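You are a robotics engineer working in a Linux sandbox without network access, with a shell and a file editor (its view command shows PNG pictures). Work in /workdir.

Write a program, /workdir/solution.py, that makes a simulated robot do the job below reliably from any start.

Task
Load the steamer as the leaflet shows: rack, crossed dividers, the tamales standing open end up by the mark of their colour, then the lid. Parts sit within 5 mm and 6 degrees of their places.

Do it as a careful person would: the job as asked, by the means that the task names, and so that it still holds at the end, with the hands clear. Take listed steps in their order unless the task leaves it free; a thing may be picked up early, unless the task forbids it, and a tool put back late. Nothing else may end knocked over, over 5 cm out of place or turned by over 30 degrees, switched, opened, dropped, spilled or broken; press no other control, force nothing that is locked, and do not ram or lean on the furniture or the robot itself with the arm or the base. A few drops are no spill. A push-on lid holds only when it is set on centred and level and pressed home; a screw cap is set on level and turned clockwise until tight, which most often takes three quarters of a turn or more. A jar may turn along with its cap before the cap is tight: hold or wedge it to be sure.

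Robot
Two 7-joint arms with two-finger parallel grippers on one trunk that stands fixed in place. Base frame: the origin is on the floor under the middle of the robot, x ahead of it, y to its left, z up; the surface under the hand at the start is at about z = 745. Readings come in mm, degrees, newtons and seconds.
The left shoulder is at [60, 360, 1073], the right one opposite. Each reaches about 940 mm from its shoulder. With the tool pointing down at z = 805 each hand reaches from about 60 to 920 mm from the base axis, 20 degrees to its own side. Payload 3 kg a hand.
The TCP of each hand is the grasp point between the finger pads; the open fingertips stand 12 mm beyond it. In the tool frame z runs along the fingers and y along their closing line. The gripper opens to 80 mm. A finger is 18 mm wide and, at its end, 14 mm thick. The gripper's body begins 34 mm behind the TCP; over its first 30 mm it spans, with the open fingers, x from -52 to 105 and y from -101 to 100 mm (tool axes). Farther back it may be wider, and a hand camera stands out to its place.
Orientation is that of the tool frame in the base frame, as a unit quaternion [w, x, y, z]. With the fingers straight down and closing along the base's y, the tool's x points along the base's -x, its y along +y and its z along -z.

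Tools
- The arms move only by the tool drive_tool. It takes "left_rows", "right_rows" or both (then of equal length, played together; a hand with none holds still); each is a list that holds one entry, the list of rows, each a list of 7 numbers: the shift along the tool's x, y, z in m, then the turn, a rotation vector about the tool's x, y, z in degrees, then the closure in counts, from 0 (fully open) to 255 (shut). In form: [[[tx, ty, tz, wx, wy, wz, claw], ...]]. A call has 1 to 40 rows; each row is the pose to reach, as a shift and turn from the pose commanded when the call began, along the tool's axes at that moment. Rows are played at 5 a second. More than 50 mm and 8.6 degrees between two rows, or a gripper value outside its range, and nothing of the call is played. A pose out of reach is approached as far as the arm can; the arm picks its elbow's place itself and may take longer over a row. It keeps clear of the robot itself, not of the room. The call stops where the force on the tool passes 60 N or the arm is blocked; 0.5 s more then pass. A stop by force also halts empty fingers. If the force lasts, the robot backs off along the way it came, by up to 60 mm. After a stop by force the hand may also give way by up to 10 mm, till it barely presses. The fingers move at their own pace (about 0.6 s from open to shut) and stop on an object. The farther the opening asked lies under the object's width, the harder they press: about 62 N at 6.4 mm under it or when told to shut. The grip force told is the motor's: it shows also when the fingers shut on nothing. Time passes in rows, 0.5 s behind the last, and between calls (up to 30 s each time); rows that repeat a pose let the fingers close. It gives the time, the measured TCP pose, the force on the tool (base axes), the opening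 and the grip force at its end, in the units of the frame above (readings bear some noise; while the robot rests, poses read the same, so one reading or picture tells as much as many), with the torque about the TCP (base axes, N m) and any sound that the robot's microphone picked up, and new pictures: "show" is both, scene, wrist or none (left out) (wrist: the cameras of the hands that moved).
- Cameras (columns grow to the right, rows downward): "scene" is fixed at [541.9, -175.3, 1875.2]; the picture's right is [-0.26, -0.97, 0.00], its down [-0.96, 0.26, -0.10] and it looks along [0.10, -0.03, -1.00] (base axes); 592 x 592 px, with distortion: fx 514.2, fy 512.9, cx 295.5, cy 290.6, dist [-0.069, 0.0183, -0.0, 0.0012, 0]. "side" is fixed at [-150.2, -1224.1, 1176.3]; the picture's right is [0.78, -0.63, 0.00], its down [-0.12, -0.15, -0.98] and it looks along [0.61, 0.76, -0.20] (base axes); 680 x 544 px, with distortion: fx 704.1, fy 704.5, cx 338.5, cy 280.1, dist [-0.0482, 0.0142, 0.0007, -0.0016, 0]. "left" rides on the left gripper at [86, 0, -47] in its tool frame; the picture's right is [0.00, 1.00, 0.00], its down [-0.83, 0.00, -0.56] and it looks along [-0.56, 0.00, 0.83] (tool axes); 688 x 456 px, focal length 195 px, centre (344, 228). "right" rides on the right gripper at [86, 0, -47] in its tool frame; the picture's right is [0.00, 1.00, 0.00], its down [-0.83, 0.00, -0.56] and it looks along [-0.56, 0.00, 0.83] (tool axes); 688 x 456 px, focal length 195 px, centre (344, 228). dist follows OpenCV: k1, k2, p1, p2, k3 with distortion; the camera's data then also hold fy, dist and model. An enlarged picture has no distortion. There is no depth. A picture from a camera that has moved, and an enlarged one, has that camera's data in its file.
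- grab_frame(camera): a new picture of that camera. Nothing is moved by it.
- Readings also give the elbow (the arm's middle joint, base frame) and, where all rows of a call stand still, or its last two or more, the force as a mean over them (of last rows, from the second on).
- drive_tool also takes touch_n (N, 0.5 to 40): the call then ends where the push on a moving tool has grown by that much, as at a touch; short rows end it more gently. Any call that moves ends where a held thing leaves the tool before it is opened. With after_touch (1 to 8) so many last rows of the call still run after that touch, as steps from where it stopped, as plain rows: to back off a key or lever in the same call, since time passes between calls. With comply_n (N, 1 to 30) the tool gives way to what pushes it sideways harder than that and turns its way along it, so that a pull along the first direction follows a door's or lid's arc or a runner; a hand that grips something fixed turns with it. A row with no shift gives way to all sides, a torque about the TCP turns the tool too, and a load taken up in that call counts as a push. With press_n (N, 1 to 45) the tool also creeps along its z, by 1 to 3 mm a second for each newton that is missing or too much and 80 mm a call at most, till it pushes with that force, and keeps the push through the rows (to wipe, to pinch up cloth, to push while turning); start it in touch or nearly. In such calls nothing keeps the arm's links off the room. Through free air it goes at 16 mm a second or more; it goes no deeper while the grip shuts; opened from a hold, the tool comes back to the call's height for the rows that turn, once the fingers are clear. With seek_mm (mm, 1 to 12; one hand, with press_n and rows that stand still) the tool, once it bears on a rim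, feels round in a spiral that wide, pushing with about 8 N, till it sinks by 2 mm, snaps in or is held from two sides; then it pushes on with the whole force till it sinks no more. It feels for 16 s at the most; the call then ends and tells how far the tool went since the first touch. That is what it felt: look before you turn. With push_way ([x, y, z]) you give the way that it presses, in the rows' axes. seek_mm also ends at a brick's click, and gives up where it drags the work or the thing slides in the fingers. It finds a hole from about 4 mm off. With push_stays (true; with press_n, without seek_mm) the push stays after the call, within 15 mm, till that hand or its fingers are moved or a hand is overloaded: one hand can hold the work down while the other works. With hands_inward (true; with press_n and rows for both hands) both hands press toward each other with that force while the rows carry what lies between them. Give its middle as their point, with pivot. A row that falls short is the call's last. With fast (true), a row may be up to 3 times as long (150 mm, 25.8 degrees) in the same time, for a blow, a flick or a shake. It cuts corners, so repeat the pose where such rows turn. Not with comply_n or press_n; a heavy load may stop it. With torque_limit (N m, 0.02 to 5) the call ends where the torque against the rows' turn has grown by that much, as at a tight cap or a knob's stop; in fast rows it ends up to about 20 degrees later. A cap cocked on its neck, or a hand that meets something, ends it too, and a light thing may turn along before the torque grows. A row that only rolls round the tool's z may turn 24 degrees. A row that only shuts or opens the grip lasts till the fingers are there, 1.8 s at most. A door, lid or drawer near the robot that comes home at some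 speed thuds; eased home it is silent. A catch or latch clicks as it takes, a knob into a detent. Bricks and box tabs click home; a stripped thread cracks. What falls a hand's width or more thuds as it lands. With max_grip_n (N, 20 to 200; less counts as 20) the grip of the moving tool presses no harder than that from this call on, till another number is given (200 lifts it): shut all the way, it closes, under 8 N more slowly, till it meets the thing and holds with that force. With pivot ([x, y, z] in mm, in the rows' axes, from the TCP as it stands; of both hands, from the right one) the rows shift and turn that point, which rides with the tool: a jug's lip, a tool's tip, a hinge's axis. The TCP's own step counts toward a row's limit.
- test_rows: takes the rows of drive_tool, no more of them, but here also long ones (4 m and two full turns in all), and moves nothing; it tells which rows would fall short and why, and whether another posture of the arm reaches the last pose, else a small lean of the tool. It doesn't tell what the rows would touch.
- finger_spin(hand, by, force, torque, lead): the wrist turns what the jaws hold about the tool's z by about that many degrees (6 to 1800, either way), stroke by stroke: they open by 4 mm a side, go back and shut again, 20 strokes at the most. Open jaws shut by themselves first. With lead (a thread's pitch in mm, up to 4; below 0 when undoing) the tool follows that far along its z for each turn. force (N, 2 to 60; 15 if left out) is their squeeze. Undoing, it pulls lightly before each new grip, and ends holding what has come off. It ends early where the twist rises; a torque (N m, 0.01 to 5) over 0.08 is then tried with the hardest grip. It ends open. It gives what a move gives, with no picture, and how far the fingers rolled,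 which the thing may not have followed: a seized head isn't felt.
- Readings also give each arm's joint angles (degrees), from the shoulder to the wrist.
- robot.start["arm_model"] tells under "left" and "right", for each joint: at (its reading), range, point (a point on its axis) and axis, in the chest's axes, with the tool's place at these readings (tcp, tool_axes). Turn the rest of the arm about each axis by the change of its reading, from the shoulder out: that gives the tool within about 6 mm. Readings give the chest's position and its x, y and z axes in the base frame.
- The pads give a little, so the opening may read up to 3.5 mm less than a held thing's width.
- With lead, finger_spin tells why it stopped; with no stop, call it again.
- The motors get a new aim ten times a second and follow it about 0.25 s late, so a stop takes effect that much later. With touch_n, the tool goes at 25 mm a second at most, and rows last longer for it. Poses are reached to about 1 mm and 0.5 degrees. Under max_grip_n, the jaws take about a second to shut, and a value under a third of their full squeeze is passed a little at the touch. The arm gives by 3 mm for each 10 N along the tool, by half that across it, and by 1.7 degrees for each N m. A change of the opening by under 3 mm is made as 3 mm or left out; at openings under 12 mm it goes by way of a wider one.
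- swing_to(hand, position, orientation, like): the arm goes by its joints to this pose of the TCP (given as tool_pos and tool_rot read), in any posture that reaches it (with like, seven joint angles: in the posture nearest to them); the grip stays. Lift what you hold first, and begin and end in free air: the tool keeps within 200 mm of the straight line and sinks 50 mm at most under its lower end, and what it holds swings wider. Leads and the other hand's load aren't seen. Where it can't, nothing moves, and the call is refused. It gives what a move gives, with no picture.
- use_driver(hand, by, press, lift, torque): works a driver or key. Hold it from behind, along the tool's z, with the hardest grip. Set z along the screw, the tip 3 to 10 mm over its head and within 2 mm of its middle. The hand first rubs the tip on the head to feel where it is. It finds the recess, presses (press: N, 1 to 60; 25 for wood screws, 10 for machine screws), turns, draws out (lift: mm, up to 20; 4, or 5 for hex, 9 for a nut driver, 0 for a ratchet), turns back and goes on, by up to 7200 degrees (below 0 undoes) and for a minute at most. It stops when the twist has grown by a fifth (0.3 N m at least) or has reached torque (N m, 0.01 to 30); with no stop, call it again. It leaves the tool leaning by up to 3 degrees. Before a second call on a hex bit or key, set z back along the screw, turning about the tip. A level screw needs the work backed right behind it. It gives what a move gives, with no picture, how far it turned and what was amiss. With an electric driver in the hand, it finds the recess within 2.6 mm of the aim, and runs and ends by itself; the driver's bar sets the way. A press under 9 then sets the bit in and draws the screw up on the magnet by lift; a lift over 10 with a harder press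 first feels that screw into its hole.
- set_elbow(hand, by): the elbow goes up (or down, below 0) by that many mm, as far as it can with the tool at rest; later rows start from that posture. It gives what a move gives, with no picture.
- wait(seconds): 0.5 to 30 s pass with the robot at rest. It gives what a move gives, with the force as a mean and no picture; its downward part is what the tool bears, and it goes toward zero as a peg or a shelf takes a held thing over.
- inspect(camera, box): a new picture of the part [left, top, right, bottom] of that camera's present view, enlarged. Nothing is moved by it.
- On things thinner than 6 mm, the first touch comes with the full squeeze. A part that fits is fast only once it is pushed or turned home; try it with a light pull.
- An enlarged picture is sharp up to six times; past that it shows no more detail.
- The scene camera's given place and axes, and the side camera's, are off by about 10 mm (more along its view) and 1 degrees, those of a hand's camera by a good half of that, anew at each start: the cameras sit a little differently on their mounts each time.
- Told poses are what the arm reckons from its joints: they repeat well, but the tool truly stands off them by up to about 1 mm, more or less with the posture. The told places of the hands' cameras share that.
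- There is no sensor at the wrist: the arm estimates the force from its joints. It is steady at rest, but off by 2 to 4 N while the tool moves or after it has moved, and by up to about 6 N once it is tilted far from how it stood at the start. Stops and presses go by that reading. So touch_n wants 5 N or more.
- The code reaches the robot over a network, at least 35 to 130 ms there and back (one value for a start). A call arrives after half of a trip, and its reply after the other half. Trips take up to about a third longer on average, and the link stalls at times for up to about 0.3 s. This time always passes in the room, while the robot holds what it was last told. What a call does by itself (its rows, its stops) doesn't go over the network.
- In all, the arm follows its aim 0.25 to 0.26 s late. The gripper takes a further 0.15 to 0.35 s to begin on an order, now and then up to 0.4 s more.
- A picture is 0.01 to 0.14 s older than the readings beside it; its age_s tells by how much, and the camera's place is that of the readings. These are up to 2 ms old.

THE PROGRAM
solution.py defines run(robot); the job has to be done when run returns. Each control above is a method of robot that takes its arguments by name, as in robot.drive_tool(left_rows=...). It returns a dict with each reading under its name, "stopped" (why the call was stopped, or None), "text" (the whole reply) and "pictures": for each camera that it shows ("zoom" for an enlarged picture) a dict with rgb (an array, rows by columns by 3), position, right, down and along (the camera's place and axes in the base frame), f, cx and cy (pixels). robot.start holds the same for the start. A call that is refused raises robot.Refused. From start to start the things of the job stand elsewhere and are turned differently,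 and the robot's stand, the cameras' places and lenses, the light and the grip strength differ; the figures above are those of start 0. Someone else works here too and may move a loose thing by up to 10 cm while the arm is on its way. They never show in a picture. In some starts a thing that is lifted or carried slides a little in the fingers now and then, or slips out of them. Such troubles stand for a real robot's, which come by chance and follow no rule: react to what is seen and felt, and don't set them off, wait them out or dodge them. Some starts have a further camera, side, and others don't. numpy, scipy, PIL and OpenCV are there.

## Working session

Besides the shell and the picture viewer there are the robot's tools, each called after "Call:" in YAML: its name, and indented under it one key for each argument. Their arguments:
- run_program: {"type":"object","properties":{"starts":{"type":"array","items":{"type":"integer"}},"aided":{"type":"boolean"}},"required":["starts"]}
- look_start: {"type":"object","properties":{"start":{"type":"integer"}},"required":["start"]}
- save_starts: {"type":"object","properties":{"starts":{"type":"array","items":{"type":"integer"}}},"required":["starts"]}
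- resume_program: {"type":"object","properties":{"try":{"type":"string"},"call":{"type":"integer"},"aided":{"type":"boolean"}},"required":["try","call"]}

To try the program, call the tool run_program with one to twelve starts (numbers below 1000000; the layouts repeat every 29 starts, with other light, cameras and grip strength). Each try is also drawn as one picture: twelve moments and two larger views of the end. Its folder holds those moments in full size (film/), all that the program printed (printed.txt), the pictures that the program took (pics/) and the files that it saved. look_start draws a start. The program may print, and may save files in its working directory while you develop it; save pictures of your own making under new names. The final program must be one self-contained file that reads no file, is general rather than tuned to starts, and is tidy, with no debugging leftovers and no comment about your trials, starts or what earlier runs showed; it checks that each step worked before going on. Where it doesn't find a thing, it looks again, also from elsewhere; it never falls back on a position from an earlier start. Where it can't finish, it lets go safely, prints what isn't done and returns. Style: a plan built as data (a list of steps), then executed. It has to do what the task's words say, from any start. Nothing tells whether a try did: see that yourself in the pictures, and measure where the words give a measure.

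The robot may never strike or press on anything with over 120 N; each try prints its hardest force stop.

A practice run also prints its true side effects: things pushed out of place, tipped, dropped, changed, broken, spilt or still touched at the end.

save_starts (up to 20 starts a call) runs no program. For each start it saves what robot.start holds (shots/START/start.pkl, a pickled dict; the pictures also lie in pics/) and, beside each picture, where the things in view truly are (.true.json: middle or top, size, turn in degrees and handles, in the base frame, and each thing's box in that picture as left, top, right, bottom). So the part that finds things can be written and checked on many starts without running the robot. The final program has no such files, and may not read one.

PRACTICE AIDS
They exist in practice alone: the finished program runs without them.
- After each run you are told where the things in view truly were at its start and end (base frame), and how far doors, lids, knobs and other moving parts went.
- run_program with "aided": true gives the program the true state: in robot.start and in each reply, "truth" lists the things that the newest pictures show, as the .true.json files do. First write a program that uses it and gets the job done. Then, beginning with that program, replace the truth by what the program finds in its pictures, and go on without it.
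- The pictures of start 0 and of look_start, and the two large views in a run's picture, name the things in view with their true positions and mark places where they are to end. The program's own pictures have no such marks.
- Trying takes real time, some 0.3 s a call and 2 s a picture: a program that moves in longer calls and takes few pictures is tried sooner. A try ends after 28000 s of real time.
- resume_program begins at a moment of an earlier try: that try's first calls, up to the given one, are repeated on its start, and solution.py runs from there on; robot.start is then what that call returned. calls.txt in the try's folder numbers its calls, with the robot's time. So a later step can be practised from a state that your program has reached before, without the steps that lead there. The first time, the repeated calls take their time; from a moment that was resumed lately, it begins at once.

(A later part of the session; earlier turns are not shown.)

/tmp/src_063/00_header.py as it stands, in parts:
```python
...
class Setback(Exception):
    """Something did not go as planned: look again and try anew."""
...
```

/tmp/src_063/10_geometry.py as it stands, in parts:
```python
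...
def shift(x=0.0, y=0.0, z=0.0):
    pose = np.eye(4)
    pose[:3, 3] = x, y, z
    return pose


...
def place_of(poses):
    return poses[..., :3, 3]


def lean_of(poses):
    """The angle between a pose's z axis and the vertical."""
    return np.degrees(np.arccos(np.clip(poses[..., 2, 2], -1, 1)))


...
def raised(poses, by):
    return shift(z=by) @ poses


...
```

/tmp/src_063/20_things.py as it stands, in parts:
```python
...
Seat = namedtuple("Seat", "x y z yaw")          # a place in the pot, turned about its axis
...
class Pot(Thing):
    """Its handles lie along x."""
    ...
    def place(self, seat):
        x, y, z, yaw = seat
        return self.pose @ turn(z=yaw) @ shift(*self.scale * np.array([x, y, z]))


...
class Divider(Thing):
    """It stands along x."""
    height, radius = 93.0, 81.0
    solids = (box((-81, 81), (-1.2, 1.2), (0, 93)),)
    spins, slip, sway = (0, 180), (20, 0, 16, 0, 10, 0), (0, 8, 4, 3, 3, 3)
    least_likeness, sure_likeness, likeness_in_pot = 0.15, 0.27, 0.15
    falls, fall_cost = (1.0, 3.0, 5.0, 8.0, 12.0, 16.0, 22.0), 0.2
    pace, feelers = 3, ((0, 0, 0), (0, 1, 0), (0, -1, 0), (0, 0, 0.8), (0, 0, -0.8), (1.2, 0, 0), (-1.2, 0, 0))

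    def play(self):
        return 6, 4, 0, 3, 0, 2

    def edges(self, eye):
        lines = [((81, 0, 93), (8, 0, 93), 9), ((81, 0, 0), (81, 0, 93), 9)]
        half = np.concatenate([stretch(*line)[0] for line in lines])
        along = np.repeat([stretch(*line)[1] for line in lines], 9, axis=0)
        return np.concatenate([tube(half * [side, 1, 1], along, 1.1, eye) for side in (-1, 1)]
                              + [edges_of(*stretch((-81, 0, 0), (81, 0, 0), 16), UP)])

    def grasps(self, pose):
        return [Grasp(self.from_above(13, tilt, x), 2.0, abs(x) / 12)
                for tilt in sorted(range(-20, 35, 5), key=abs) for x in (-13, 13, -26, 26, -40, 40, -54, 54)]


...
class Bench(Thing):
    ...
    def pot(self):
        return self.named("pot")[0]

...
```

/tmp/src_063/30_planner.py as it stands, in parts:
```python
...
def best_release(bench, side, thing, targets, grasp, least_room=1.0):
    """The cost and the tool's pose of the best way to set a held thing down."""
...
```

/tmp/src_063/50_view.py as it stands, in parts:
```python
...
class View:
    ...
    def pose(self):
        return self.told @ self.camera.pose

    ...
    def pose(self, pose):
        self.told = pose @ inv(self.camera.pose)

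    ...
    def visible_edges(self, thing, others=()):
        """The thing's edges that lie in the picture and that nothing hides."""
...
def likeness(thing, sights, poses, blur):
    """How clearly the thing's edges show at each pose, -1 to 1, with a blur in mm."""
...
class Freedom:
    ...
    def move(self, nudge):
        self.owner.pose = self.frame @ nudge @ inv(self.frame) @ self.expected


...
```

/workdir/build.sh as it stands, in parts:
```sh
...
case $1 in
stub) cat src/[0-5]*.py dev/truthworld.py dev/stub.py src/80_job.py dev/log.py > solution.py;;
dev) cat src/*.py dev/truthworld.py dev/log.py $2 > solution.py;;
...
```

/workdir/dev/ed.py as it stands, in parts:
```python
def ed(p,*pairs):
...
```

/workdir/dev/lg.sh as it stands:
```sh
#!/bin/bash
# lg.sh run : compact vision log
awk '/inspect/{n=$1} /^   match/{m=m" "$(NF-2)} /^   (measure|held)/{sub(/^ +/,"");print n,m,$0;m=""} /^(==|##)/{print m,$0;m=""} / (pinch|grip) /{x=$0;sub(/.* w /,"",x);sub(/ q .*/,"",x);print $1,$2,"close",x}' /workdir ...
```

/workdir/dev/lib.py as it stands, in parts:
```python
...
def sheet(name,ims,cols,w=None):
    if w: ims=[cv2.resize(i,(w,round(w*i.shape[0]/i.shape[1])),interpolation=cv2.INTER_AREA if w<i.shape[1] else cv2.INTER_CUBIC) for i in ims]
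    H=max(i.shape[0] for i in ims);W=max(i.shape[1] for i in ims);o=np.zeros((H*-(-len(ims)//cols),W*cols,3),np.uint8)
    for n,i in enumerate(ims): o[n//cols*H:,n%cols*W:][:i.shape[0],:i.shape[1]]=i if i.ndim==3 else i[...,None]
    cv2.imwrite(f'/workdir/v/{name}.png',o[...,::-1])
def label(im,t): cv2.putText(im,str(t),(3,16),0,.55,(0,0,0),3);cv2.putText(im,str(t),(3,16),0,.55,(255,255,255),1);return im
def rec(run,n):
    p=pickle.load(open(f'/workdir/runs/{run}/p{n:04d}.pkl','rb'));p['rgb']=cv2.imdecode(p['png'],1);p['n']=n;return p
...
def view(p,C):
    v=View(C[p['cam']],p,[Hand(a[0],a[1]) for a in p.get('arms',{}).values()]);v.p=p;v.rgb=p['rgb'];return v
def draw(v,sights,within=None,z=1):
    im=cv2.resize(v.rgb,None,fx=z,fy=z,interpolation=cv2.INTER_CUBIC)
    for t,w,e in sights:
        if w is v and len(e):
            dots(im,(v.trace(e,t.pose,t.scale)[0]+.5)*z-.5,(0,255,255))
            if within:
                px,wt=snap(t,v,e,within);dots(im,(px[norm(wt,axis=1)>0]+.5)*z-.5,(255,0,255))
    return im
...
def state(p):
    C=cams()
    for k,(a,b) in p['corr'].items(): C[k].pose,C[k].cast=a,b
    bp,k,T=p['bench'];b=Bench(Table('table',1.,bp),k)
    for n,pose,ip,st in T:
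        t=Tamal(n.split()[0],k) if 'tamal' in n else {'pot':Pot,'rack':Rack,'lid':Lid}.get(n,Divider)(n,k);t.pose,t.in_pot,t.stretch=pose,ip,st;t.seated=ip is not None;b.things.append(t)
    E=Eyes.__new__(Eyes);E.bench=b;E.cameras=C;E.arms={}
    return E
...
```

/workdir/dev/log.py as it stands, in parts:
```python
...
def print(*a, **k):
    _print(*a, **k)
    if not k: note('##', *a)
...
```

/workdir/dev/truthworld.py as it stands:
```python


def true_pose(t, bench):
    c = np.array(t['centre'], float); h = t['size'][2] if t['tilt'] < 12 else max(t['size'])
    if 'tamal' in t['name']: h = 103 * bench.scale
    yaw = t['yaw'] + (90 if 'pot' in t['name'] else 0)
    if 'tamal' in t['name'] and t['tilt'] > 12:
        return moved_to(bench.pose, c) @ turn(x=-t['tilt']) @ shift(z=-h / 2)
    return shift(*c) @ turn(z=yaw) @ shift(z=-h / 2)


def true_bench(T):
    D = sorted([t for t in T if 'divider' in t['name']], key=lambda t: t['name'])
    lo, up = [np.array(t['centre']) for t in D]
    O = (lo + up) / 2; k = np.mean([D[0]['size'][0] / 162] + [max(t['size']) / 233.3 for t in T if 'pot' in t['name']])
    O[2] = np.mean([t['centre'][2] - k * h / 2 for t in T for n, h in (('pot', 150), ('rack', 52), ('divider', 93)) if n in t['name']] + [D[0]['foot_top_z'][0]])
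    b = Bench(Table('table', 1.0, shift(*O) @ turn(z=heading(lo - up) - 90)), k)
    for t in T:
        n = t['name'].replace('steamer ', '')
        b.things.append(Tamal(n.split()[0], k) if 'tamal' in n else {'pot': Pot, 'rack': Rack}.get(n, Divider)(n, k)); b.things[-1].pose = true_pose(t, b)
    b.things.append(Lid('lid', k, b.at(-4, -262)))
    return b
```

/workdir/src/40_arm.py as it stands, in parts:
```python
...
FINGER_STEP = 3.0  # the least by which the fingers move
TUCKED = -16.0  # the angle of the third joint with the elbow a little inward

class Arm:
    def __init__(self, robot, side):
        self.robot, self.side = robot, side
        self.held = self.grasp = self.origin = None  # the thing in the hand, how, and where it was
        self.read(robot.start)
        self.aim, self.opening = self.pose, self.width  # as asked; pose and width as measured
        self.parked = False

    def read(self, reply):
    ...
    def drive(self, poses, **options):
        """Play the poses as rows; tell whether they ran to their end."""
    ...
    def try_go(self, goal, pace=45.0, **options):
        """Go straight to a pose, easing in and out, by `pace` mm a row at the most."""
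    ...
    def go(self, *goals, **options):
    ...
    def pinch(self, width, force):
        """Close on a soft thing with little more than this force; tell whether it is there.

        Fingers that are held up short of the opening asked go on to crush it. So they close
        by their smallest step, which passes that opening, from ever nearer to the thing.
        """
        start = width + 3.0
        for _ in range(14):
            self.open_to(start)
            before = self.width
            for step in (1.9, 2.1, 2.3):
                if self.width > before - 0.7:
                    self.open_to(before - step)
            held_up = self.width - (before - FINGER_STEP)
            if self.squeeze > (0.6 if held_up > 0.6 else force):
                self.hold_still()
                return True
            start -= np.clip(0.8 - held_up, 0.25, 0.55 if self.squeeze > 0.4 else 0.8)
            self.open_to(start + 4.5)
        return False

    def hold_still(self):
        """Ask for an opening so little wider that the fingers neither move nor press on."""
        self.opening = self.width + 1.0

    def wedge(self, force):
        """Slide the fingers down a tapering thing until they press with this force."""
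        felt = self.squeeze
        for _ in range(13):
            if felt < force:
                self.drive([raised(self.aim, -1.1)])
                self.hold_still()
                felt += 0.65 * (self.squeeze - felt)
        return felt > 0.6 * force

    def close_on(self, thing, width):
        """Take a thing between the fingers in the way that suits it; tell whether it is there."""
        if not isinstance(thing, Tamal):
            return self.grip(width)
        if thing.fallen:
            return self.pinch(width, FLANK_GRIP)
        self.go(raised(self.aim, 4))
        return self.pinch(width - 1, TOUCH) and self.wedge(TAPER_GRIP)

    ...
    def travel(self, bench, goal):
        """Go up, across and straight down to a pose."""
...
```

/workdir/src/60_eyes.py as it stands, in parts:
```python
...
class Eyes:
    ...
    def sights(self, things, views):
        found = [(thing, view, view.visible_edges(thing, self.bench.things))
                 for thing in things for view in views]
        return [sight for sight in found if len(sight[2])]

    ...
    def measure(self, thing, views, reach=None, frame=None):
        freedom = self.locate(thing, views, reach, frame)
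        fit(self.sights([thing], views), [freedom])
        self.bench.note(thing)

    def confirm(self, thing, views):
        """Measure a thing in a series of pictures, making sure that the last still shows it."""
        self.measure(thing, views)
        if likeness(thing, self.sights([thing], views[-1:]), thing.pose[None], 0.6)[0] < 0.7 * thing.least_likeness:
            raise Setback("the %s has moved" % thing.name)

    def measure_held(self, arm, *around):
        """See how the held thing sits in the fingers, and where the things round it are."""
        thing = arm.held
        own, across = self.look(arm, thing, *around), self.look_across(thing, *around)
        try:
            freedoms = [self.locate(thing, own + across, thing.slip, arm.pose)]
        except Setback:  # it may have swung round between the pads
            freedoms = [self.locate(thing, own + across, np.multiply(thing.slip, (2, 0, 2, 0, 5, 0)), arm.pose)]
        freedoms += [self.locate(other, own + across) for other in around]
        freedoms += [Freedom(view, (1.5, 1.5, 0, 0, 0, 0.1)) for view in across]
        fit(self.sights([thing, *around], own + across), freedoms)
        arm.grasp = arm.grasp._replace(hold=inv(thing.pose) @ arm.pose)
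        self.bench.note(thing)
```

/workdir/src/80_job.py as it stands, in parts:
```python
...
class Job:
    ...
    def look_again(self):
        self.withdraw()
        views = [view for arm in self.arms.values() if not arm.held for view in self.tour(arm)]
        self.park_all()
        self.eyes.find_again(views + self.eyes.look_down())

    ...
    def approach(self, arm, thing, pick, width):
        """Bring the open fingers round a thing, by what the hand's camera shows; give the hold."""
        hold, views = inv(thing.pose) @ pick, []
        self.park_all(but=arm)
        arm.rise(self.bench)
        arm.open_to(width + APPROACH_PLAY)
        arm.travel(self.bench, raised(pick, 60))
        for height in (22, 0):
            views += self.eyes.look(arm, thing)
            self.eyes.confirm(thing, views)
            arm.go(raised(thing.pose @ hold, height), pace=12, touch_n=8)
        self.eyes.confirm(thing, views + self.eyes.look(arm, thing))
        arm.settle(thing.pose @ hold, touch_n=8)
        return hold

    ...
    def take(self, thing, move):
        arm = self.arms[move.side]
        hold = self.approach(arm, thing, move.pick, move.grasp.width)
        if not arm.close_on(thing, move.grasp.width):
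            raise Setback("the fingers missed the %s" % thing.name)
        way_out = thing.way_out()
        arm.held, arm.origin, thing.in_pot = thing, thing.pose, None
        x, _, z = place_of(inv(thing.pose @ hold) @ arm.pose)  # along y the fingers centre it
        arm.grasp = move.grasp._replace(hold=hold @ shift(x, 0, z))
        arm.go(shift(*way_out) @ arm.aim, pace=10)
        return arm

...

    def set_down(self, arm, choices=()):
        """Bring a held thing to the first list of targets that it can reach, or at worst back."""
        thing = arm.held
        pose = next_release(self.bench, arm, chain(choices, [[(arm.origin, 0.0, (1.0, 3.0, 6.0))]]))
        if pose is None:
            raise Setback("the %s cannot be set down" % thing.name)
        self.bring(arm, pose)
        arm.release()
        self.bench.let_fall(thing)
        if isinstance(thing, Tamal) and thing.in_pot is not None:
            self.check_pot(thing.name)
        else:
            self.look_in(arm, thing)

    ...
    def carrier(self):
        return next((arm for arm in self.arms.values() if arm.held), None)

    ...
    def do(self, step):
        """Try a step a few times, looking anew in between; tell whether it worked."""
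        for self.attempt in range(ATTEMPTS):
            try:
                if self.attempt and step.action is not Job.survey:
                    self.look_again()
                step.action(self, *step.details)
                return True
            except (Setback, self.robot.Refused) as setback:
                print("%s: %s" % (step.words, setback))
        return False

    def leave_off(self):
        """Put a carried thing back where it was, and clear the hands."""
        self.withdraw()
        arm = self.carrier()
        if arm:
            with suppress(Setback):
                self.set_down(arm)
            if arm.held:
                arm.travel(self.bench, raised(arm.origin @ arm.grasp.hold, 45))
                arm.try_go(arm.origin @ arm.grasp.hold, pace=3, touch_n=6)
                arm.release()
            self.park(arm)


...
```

```bash
cd /workdir && cat dev/lib.py dev/ed.py; dev/lg.sh 065_start272 | grep -n -B7 "has moved" | tail -32 | cut -c1-150
```

```text
import glob,sys
sys.path.insert(0,'/workdir/dev')
for _f in sorted(glob.glob('/workdir/src/*.py'))+['/workdir/dev/truthworld.py']: exec(compile(open(_f).read(),_f,'exec'))
import pickle,time
np.set_printoptions(precision=2,suppress=True,linewidth=200)
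def old(s,n,corr=np.eye(4)):
    p=pickle.load(open(f'/workdir/runs/011_start{s}/{n}.pkl','rb'));return View(p['cam'],p,corr)
def oldbench(s): return true_bench(pickle.load(open(f'/workdir/runs/011_start{s}/truth.pkl','rb')))
def dots(im,uv,c=(255,0,0),r=1):
    for u in np.reshape(uv,(-1,2)):
        if np.all(abs(u)<5000):
            if r: cv2.circle(im,tuple(np.round(u*16).astype(int).tolist()),int(16*r),c,-1,cv2.LINE_AA,4)
            elif 0<=u[0]<im.shape[1]-1 and 0<=u[1]<im.shape[0]-1: im[round(u[1]),round(u[0])]=c
    return im
def sheet(name,ims,cols,w=None):
    if w: ims=[cv2.resize(i,(w,round(w*i.shape[0]/i.shape[1])),interpolation=cv2.INTER_AREA if w<i.shape[1] else cv2.INTER_CUBIC) for i in ims]
    H=max(i.shape[0] for i in ims);W=max(i.shape[1] for i in ims);o=np.zeros((H*-(-len(ims)//cols),W*cols,3),np.uint8)
    for n,i in enumerate(ims): o[n//cols*H:,n%cols*W:][:i.shape[0],:i.shape[1]]=i if i.ndim==3 else i[...,None]
    cv2.imwrite(f'/workdir/v/{name}.png',o[...,::-1])
def label(im,t): cv2.putText(im,str(t),(3,16),0,.55,(0,0,0),3);cv2.putText(im,str(t),(3,16),0,.55,(255,255,255),1);return im
def rec(run,n):
    p=pickle.load(open(f'/workdir/runs/{run}/p{n:04d}.pkl','rb'));p['rgb']=cv2.imdecode(p['png'],1);p['n']=n;return p
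def recs(run):
    for f in sorted(glob.glob(f'/workdir/runs/{run}/p[0-9]*.pkl')): yield rec(run,int(f[-8:-4]))
class Cam:
    def __init__(s,name=''): s.pose=np.eye(4);s.name=name;s.cast=np.zeros(3)
    shade_at=Camera.shade_at
def cams(): return {n:Cam(n) for n in('scene','left','right')}
def view(p,C):
    v=View(C[p['cam']],p,[Hand(a[0],a[1]) for a in p.get('arms',{}).values()]);v.p=p;v.rgb=p['rgb'];return v
def draw(v,sights,within=None,z=1):
    im=cv2.resize(v.rgb,None,fx=z,fy=z,interpolation=cv2.INTER_CUBIC)
    for t,w,e in sights:
        if w is v and len(e):
            dots(im,(v.trace(e,t.pose,t.scale)[0]+.5)*z-.5,(0,255,255))
            if within:
                px,wt=snap(t,v,e,within);dots(im,(px[norm(wt,axis=1)>0]+.5)*z-.5,(255,0,255))
    return im
def vec(P): return np.r_[place_of(P),turn_of(P)]
def calcams(run):
    C=cams()
    for k,p in pickle.load(open('/workdir/dev/cal.pkl','rb'))[run].items(): C[k].pose=p
    return C
def state(p):
    C=cams()
    for k,(a,b) in p['corr'].items(): C[k].pose,C[k].cast=a,b
    bp,k,T=p['bench'];b=Bench(Table('table',1.,bp),k)
    for n,pose,ip,st in T:
        t=Tamal(n.split()[0],k) if 'tamal' in n else {'pot':Pot,'rack':Rack,'lid':Lid}.get(n,Divider)(n,k);t.pose,t.in_pot,t.stretch=pose,ip,st;t.seated=ip is not None;b.things.append(t)
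    E=Eyes.__new__(Eyes);E.bench=b;E.cameras=C;E.arms={}
    return E
def tpose(t,truth,b):
    c=[x for x in truth or [] if x['name'].endswith(t.name)]
    return c and min(c,key=lambda x:norm(x['centre']-t.middle(t.pose)))
def ed(p,*pairs):
    p='/workdir/'+p;s=open(p).read()
    for a,b in zip(pairs[::2],pairs[1::2]):
        if isinstance(a,tuple):
            i=s.index(a[0]);j=s.index(a[1],i+1) if a[1] else len(s);s=s[:i]+b+s[j:]
        else:
            assert s.count(a)>=1,('missing',a);s=s.replace(a,b)
    open(p,'w').write(s)
262-853 0.36 held [5.6 -0. 7.7] yellow [1.3 2.3 0.1] 0.2/5
263-856 0.40 held [5.3 0.1 7.8] yellow [1.5 1.9 0.3] 0.7/5
264-864 0.47 m yellow [0.8 2.5 0.8] 0.7/0
265- == approach yellow right 6
266-880 0.27 m yellow [0. -0.1 0.8] 0.7/0
267-882 0.30 m yellow [0.3 0.3 0.9] 0.7/0
268-884 0.29 m yellow [0.4 0.4 0.9] 0.7/0
269: ## stand each yellow by its mark: the yellow tamal has moved
270-916 0.61 0.61 m pot [-0.7 0.2 -0.1] 0.2/0 yaw 0.1
271-916 0.60 0.60 m lid ?
272-916 0.42 0.42 m yellow [0.2 -0.2 1.1] 0.7/0
273- == approach yellow right 6
274-920 0.30 m yellow [-0.3 -0.4 1.2] 0.7/0
275-922 0.35 m yellow [0.2 -0.6 1.2] 0.7/0
276-924 0.35 m yellow [0.2 -0.6 1.2] 0.7/0
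277: ## stand each yellow by its mark: the yellow tamal has moved
278-950 0.61 0.61 m pot [-0.6 0.1 -0.] 0.2/0 yaw 0.1
279-950 0.59 0.59 m lid ?
280-950 0.40 0.40 m yellow [-0. -0.1 1.3] 0.7/0
281- == approach yellow right 6
282-954 0.30 m yellow [0. -0.5 1.3] 0.7/0
283-956 0.33 m yellow [0.4 -0.4 1.4] 0.7/0
284-958 0.31 m yellow [0.4 -0.5 1.4] 0.7/0
285: ## stand each yellow by its mark: the yellow tamal has moved
286-984 0.61 0.61 m pot [-0.7 0.2 0.2] 0.2/0 yaw 0.1
287-984 0.59 0.59 m lid ?
288-984 0.42 0.42 m yellow [-0.5 -1. 1.6] 0.7/0
289- == approach yellow right 6
290-988 0.32 m yellow [0.2 -0.6 1.6] 0.7/0
291-990 0.33 m yellow [0.3 -0.7 1.6] 0.7/0
292-992 0.33 m yellow [-0.1 -0.8 1.6] 0.7/0
293: ## stand each yellow by its mark: the yellow tamal has moved
```

```bash
cd /workdir && cat > /tmp/t1.py <<'EOF'
exec(open('/workdir/dev/lib.py').read())
ims=[]
for n in (880,882,884,924,958,992):
    p=rec('065_start272',n);E=state(p);v=view(p,E.cameras);t=E.bench.things[p['focus']]
    s=E.sights([t],[v]); print(n,len(s[0][2]),likeness(t,s,t.pose[None],0.6))
    ims.append(label(draw(v,s),n))
sheet('e1',ims,3,520)
EOF
python3 /tmp/t1.py
```

```text
880 46 [0.17]
882 3 [0.14]Traceback (most recent call last):
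  File "/tmp/t1.py", line 5, in <module>
    s=E.sights([t],[v]); print(n,len(s[0][2]),likeness(t,s,t.pose[None],0.6))
                                     ~^^^
IndexError: list index out of range
```

View /workdir/v/e1.png

```text
The path /workdir/v/e1.png does not exist. Please provide a valid path.
```

```bash
cd /workdir && cat > /tmp/t1.py <<'EOF'
exec(open('/workdir/dev/lib.py').read())
ims=[]
for n in (880,882,884):
    p=rec('065_start272',n);E=state(p);v=view(p,E.cameras);t=E.bench.things[p['focus']]
    s=E.sights([t],[v]); print(n,len(s and s[0][2]),likeness(t,s,t.pose[None],0.6), len(v.visible_edges(t,[])), [ (o.name,len(v.visible_edges(t,[o]))) for o in E.bench.things if len(v.visible_edges(t,[o]))<len(v.visible_edges(t,[]))], place_of(v.pose), place_of(t.pose), place_of(E.bench.pot.pose))
    ims.append(label(draw(v,s),n))
sheet('e1',ims,3,520)
EOF
python3 /tmp/t1.py
```

```text
880 46 [0.17] 50 [('pot', 46)] [690.45 -82.45 977.43] [702.77  -6.19 761.  ] [ 674.21 -144.66  760.11]
882 3 [0.14] 50 [('pot', 3)] [689.75 -84.75 939.33] [701.94  -8.79 761.01] [ 674.21 -144.66  760.11]
884 0 [0.] 50 [('pot', 0), ('red tamal', 46)] [689.55 -83.84 917.63] [702.24  -8.32 761.07] [ 674.21 -144.66  760.11]
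```

View /workdir/v/e1.png

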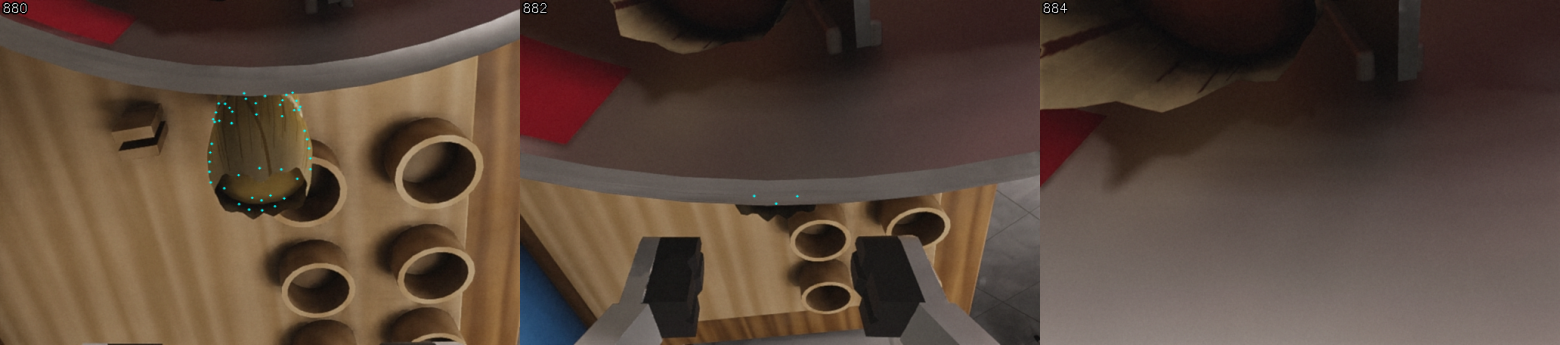

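```bash
cd /workdir && python3 - <<'EOF'
import sys; sys.path.insert(0,'dev')
from ed import ed
ed('src/40_arm.py',
('    def hold_still(self):','    def close_on'),
'''    def wedge(self, force):
        """Slide the fingers down a tapering thing until they press with this force."""
        felt = self.squeeze
        for _ in range(13):
            if felt < force:  # force and width leap for a moment whenever the pads slide
                self.drive([raised(self.aim, -1.1)])
                self.opening += 0.4 * (self.width + FINGER_REST - self.opening)
                felt += 0.65 * (self.squeeze - felt)
        return felt > 0.6 * force

''',
'''                self.hold_still()
                return True''','''                self.opening = self.width + FINGER_REST
                return True''',
'''TUCKED =''','''FINGER_REST = 1.0  # asked to open by so little, they neither move nor press on
TUCKED =''')
ed('src/60_eyes.py',
('    def confirm','    def measure_held'),
'''    def confirm(self, thing, views):
        """Measure a thing in a series of pictures; the last has to show it, unless it is hidden."""
        self.measure(thing, views)
        last = [sight for sight in self.sights([thing], views[-1:]) if len(sight[2]) > 15]
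        if last and likeness(thing, last, thing.pose[None], 0.6)[0] < 0.7 * thing.least_likeness:
            raise Setback("the %s has moved" % thing.name)

''')
EOF
grep -n "hold_still" src/*; awk '/== approach lower/{f=1} f' runs/065_start275/log.txt | sed -E 's/ q \[.*\]//; s/ +/ /g' | cut -c1-190 | head -60
```

```text
== approach lower divider right lean 25
104 175.7 r approach take load_over_rack [ 350.5 -377.7 1089.1] F [-1.5 1.2 -1.1] w 16.5 0.0
105 182.1 r cross travel approach [857.7 -61.6 960.9] F [-2.2 0.6 -0.8] w 16.5 0.1
106 183.7 r travel approach take [857.6 -62. 921.3] F [-2.4 0.3 0.3] w 16.5 0.1
107 inspect right approach take load_over_rack
 match lower divider 0.59 1 0.1s
 measure lower divider err [-0.3 0.2 1. ] lean 2.1/2 yaw -0.3
108 186.1 r approach take load_over_rack [857.7 -62. 883.3] F [-1.7 1.2 -0.5] w 16.5 0.0
109 inspect right approach take load_over_rack
 match lower divider 0.58 2 0.1s
 measure lower divider err [-0.3 -0. 1. ] lean 2.1/2 yaw -0.3
110 187.8 r approach take load_over_rack [858. -61.8 861.5] F [-2.1 -0.2 0.6] w 16.5 0.1
111 inspect right approach take load_over_rack
 match lower divider 0.58 3 0.1s
 measure lower divider err [-0.6 -0.2 1.1] lean 2.3/2 yaw -0.3
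112 189.0 r settle approach take [858. -61.8 861.7] F [-2.1 -0.2 0.6] w 16.5 0.1
113 190.2 r grip close_on take [858.2 -61.9 861.8] F [-1.2 1.1 -1. ] w 2.2 20.9
114 192.1 r take load_over_rack [858.2 -62.6 896.7] F [-2. 0.9 -1.9] w 2.2 21.4
115 194.3 r rise travel bring [ 858.4 -61.8 1045.9] F [-2.5 0. -1.6] w 2.2 21.0
116 200.1 r cross travel bring [ 789.4 -148.6 1044.7] F [-1. 1.6 1.4] w 2.2 21.3
117 206.0 r cross travel bring [ 719.9 -237.9 1042.4] F [-2.5 1.6 -1.3] w 2.2 20.7
118 206.8 r travel bring set_down [ 719.8 -237.7 1042.3] F [-2.4 1.6 -1.4] w 2.2 21.4
119 inspect right measure_held bring set_down
120 inspect left look_across measure_held bring
 match lower divider 0.41 2 0.1s
 match pot 0.45 2 0.1s
 held [-20.6 0.2 55. ] lower divider err [-0.2 0.8 -7.2] lean 4.7/15 yaw 0.3 inpot [ -1.4 -10.3 218.9] pot err [ 0.3 -1. 0.7] lean 0.1/0 yaw 0.0
121 208.4 r settle bring set_down [ 720.9 -232.5 1038.6] F [-2.8 -1.1 -0.9] w 2.2 21.0
122 209.3 r settle bring set_down [ 720.9 -232.4 1038.8] F [-2.7 -1.1 -0.9] w 2.2 21.3
123 210.1 r settle bring set_down [ 720.9 -232.5 1038.7] F [-2.7 -1.2 -0.9] w 2.2 21.2
124 211.1 r settle bring set_down [ 720.8 -232.4 1039. ] F [-2.8 0.1 0.4] w 2.2 21.2
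125 211.9 r settle bring set_down [ 720.9 -232.3 1038.8] F [-3.1 -0.3 -0.7] w 2.2 20.3
126 212.8 r settle bring set_down [ 720.9 -232.3 1038.8] F [-3. -0.2 -0.7] w 2.2 21.1
127 inspect right measure_held bring set_down
128 inspect left look_across measure_held bring
 match lower divider 0.44 2 0.1s
 match pot 0.44 2 0.1s
 held [-21.4 -0.1 50.6] lower divider err [-0.4 -1.9 -3.8] lean 9.4/10 yaw 0.1 inpot [ -0.2 -2.9 219.2] pot err [ 0. -1. 0.8] lean 0.1/0 yaw 0.0
## put in the lower divider: the lower divider has shifted in the fingers
129 214.6 r rise travel park [ 721.5 -232.3 1061.9] F [-3. -0.1 -1.7] w 2.2 20.8
130 219.8 r cross travel park [ 350.2 -378.4 1087.8] F [-2.5 1.2 -2.4] w 2.2 20.8
131 220.9 r lift_elbow cross travel [ 350.1 -377.4 1087.7] F [-1.6 1.1 -1.4] w 2.2 20.7
132 225.6 l cross travel tour [ 636.5 -122.7 1038.2] F [0. 0.8 1. ] w 79.9 0.1
133 inspect left tour look_again
134 228.0 l cross travel tour [ 748.3 22.2 1028. ] F [-1.3 -1.4 -1.1] w 79.9 0.1
135 inspect left tour look_again
136 230.4 l cross travel tour [ 588.1 70.3 1027.5] F [ 0.8 -0.9 0.9] w 79.9 0.0
137 inspect left tour look_again
138 234.0 l cross travel park [ 349.9 377.4 1087.7] F [ 0.2 -1.9 -1.3] w 79.9 0.2
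139 234.8 l park park_all look_again [ 350.1 377.3 1087.9] F [ 0.2 -1.8 -1.2] w 79.9 0.1
140 inspect scene look_down look_again
141 inspect scene look_down look_again
 match pot 0.63 5 0.2s
 match pot 0.63 5 0.2s
 measure pot err [-0.5 0.3 0.4] lean 0.2/0 yaw 0.1
 match lid 0.61 5 0.0s
 match lid 0.61 5 0.0s
 measure lid ?
 match upper divider 0.52 5 0.1s
 match upper divider 0.52 5 0.1s
```

```bash
cd /workdir && for r in runs/05[3-9]* runs/06*; do [ -f $r/log.txt ] && awk -v r=${r#runs/} '/== approach (lower|upper)/{a=$3" "$5" "$7;f=1} f&&/^   held/{f=0; x=$0; gsub(/[][]/," ",x); split(x,p," +"); l=$0; sub(/.*divider err [^l]*lean /,"",l); sub(/ .*/,"",l); s=s" | "a" x"p[3]" z"p[5]" "l} END{if(s)print r s}' $r/log.txt; done | cut -c1-200
```

```text
053_start39 | lower left 15 x-3.5 z50.8 0.2/0 | upper right 1 x-14.3 z47.3 0.2/0
053_start58 | lower right 15 x-2.8 z45.5 62.2/62 | upper right 2 x-14.4 z44.8 0.3/0
053_start7 | lower left 10 x-4.3 z50.4 0.1/0 | upper right 5 x-12.7 z49.2 0.3/1
055_start202 | lower left 15 x-1.1 z47.8 62.3/62 | upper right 3 x-13.4 z43.9 0.2/0
055_start204 | lower right 20 x1.5 z49.1 0.4/0 | upper right 3 x-13.5 z45.9 0.3/0
055_start207 | lower left 20 x-1.3 z47. 62.8/62 | upper right 1 x-14.2 z44.2 0.6/2
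055_start208 | lower right 30 x-7.4 z43.5 62.7/62 | upper right 2 x-9.3 z45.4 0.4/1
056_start202 | lower left 15 x0.4 z52.9 2.3/2 | upper right 3 x-12.7 z44.6 0.4/1
056_start204 | lower right 20 x-0.6 z48.2 0.4/0 | upper right 3 x17.8 z45.1 0.3/0
056_start210 | lower left 10 x-6. z49.8 0.2/0 | upper right 6 x-7.4 z47.9 0.3/0
056_start213 | lower left 15 x-2. z50.2 62.2/62 | upper right 1 x-13.1 z47.4 0.5/0
063_start231 | lower right 15 x-13.5 z53.7 11.9/13 | upper right 8 x-15. z46.4 0.2/0
063_start242 | lower left 15 x-0.5 z52.2 63.8/64 | upper right 6 x16.4 z47.3 0.4/0
063_start248 | lower right 20 x-11.3 z46.6 11.4/12 | upper right 3 x15.1 z45.7 0.8/1
063_start250 | lower left 10 x-6.1 z50.7 0.2/0 | upper right 10 x-7.4 z49.8 0.2/0
064_start261 | lower right 5 x13.1 z45.6 0.6/0 | upper right 3 x16.3 z46.1 0.4/0
064_start264 | lower left 10 x-5.9 z48.2 61.8/62 | upper right 6 x-16.1 z45.1 0.6/1
064_start267 | lower left 15 x-3.7 z53.3 61.5/59 | upper right 5 x18.1 z47.5 0.3/0
064_start269 | lower left 10 x-7. z48.7 0.2/0 | upper right 2 x-14.7 z51.2 0.5/1
064_start285 | lower left 15 x-3.4 z47.2 0.2/0 | upper right 6 x16.6 z42.2 0.2/0
065_start272 | lower right 15 x2.1 z49. 0.4/0 | upper right 3 x-12.8 z46.2 0.3/0
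065_start273 | lower left 5 x-9.5 z47.1 0.7/1 | upper right 20 x-24.4 z40.4 0.3/0
065_start274 | lower right 15 x-2.2 z46.9 61.6/62 | upper right 6 x19.8 z44.2 0.3/0
065_start275 | lower right 25 x-20.6 z55. 4.7/15
065_start276 | lower right 30 x-10.2 z47.7 0.4/0 | upper right 15 x-37.2 z36.7 0.4/0
065_start292 | lower left 10 x-3.1 z47.2 0.2/0 | upper right 2 x-11.6 z45.8 0.6/0
```

```bash
cd /workdir && for r in runs/06[345]*; do echo ${r#runs/} $(grep " grip " $r/log.txt | sed -E 's/.* w ([^ ]+) ([^ ]+) .*/\1:\2/' | head -6); done; grep -l max_grip_n runs/*/solution.py | head -3; grep -n "max_grip" runs/*/calls.txt | head -5 | cut -c1-200
```

```text
063_start231 3.8:22.5 14.3:23.1 2.1:23.1 2.1:22.6 31.1:22.9
063_start242 3.8:22.9 15.1:22.5 2.1:23.1 2.1:22.8 32.5:23.1
063_start248 3.8:56.2 13.9:55.9 1.9:55.4 1.8:55.7 31.2:56.0
063_start250 3.0:54.7 14.9:55.1 2.0:54.8 2.0:55.6 32.7:55.2
064_start261 3.2:52.0 13.9:52.0 1.9:51.7 1.9:52.4 30.6:51.9
064_start263 3.8:57.3 14.4:56.8
064_start264 4.0:35.4 14.4:35.8 2.0:35.3 2.0:35.3 31.6:34.6
064_start267 3.9:34.0 15.0:34.1 2.2:34.1 2.1:33.7 32.4:33.8
064_start269 4.0:31.3 14.8:30.8 2.2:31.4 1.8:31.0 32.0:31.3 32.0:30.6
064_start285 3.5:63.1 13.9:63.2 1.7:63.3 1.7:62.6 30.4:62.8
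065_start272 3.8:35.9 14.4:35.8 2.0:35.8 2.1:35.9
065_start273 4.0:67.8 14.2:68.0 1.7:68.1 2.0:67.9 31.4:68.1
065_start274 3.5:51.3 13.4:51.5 1.9:51.0 1.9:50.7 30.4:51.1
065_start275 2.9:20.7 14.8:21.6 2.2:20.9
065_start276 3.6:47.1 14.3:47.3 2.1:47.0 1.9:46.7 31.9:47.3
065_start292 2.6:38.1 14.2:38.2 2.0:38.4 2.0:38.1 31.7:37.9
runs/007_start0/solution.py
runs/008_start0/solution.py
runs/009_start0/solution.py
```

```bash
cd /workdir && python3 - <<'EOF'
import sys; sys.path.insert(0,'dev')
from ed import ed
ed('src/40_arm.py',
'''        self.held = self.grasp = self.origin = None  # the thing in the hand, how, and where it was
''','''        self.held = self.grasp = None          # the thing in the hand, and how it sits there
        self.origin = self.first_grasp = None  # where and how it was taken
''')
ed('src/20_things.py','(20, 0, 16, 0, 10, 0)','(20, 0, 16, 0, 20, 0)')
ed('src/80_job.py',
'''        arm.grasp = move.grasp._replace(hold=hold @ shift(x, 0, z))''',
'''        arm.grasp = arm.first_grasp = move.grasp._replace(hold=hold @ shift(x, 0, z))''',
'''    def set_down(self, arm''','''    def right_divider(self):
        """Press a divider that has swung in the fingers on the pot's rim, which turns it back."""
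        bench, arm = self.bench, self.carrier()
        if arm and isinstance(arm.held, Divider) and lean_of(inv(arm.first_grasp.hold) @ arm.grasp.hold) > 5:
            chords = [(bench.pot.place(Seat(0, 58, Pot.height + 2, yaw)), 0.0, (0.0,)) for yaw in range(0, 360, 30)]
            cost, tool = best_release(bench, arm.side, arm.held, chords, arm.first_grasp)
            if cost < np.inf:
                arm.travel(bench, raised(tool, 50))
                arm.try_go(tool, pace=4, touch_n=12)
                arm.grasp = arm.first_grasp
                arm.go(raised(arm.aim, 30), pace=6)

    def set_down(self, arm''',
'''                    self.look_again()
''','''                    self.look_again()
                    self.right_divider()
''',
'''                arm.travel(self.bench, raised(arm.origin @ arm.grasp.hold, 45))
                arm.try_go(arm.origin @ arm.grasp.hold, pace=3, touch_n=6)
''','''                pick = arm.origin @ arm.first_grasp.hold
                arm.travel(self.bench, raised(pick, 65))
                arm.try_go(pick, pace=3, touch_n=6)
''',
'''            self.eyes.confirm(thing, views)
''','''            see(thing, views)
''',
'''        self.eyes.confirm(thing, views + self''','''        see(thing, views + self''',
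'''        hold, views = inv(thing.pose) @ pick, []
''','''        hold, views = inv(thing.pose) @ pick, []
        see = self.eyes.confirm if self.attempt < 3 else self.eyes.measure
''')
EOF
./build.sh dev; cat dev/x4.py dev/x5.py | head -40
```

```text
1932 solution.py
import glob
def restore(self, run):
    p = pickle.load(open(sorted(glob.glob('/workdir/runs/%s/p0*.pkl' % run))[-1], 'rb'))
    for k, (a, b) in p['corr'].items(): self.eyes.cameras[k].pose, self.eyes.cameras[k].cast = a, b
    bp, k, T = p['bench']; b = Bench(Table('table', 1., bp), k)
    for n, pose, ip, st in T:
        t = Tamal(n.split()[0], k) if 'tamal' in n else {'pot': Pot, 'rack': Rack, 'lid': Lid}.get(n, Divider)(n, k); t.pose, t.in_pot, t.stretch = pose, ip, st
        if n in ('pot', 'lid', 'yellow tamal') or 'tamal' in n and t.fallen: b.things.append(t)
    self.bench = self.eyes.bench = b; self.spot = b.pot.pose
    b.table.pose = pickle.load(open('/workdir/runs/%s/cal2.pk' % run, 'rb'))[1]
PLAN = [Step("restore", restore, ("060_start233",)), PLAN[-1]]
import glob
def restore(self, run):
    p = pickle.load(open(sorted(glob.glob('/workdir/runs/%s/p0*.pkl' % run))[-1], 'rb'))
    for k, (a, b) in p['corr'].items(): self.eyes.cameras[k].pose, self.eyes.cameras[k].cast = a, b
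    bp, k, T = p['bench']; b = Bench(Table('table', 1., bp), k)
    for n, pose, ip, st in T:
        t = Tamal(n.split()[0], k) if 'tamal' in n else {'pot': Pot, 'rack': Rack, 'lid': Lid}.get(n, Divider)(n, k); t.pose, t.in_pot, t.stretch = pose, ip, st
        if n in ('pot', 'lid', 'yellow tamal') or 'tamal' in n and t.fallen: b.things.append(t)
    self.bench = self.eyes.bench = b; self.spot = b.pot.pose
    b.table.pose = pickle.load(open('/workdir/runs/%s/cal2.pk' % run, 'rb'))[1]
PLAN = [Step("restore", restore, ("060_start233",)), PLAN[-1]]

def upright(self):
    bench = self.bench
    place = bench.pot.place(QUARTERS[2][1])
    for _ in range(3):
        c = [t for t in bench.named("pink tamal") if t.fallen]
        if not c and not self.carrier(): return
        arm = self.carrier() or self.take(*next_move(bench, c, place))
        self.set_down(arm, stages(bench, arm.held, place))
_go = Arm.go
def go(self, *a, **k):
    _go(self, *a, **k)
    if self.held and sys._getframe(1).f_code.co_name in ('take', 'rise'):
        SPY.job.eyes.look(self, self.held); note('   track', terr(self.held), self.squeeze)
Arm.go = go
PLAN = PLAN[:2] + [Step("stand up", upright)]
_run2 = run
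def run(robot):
```

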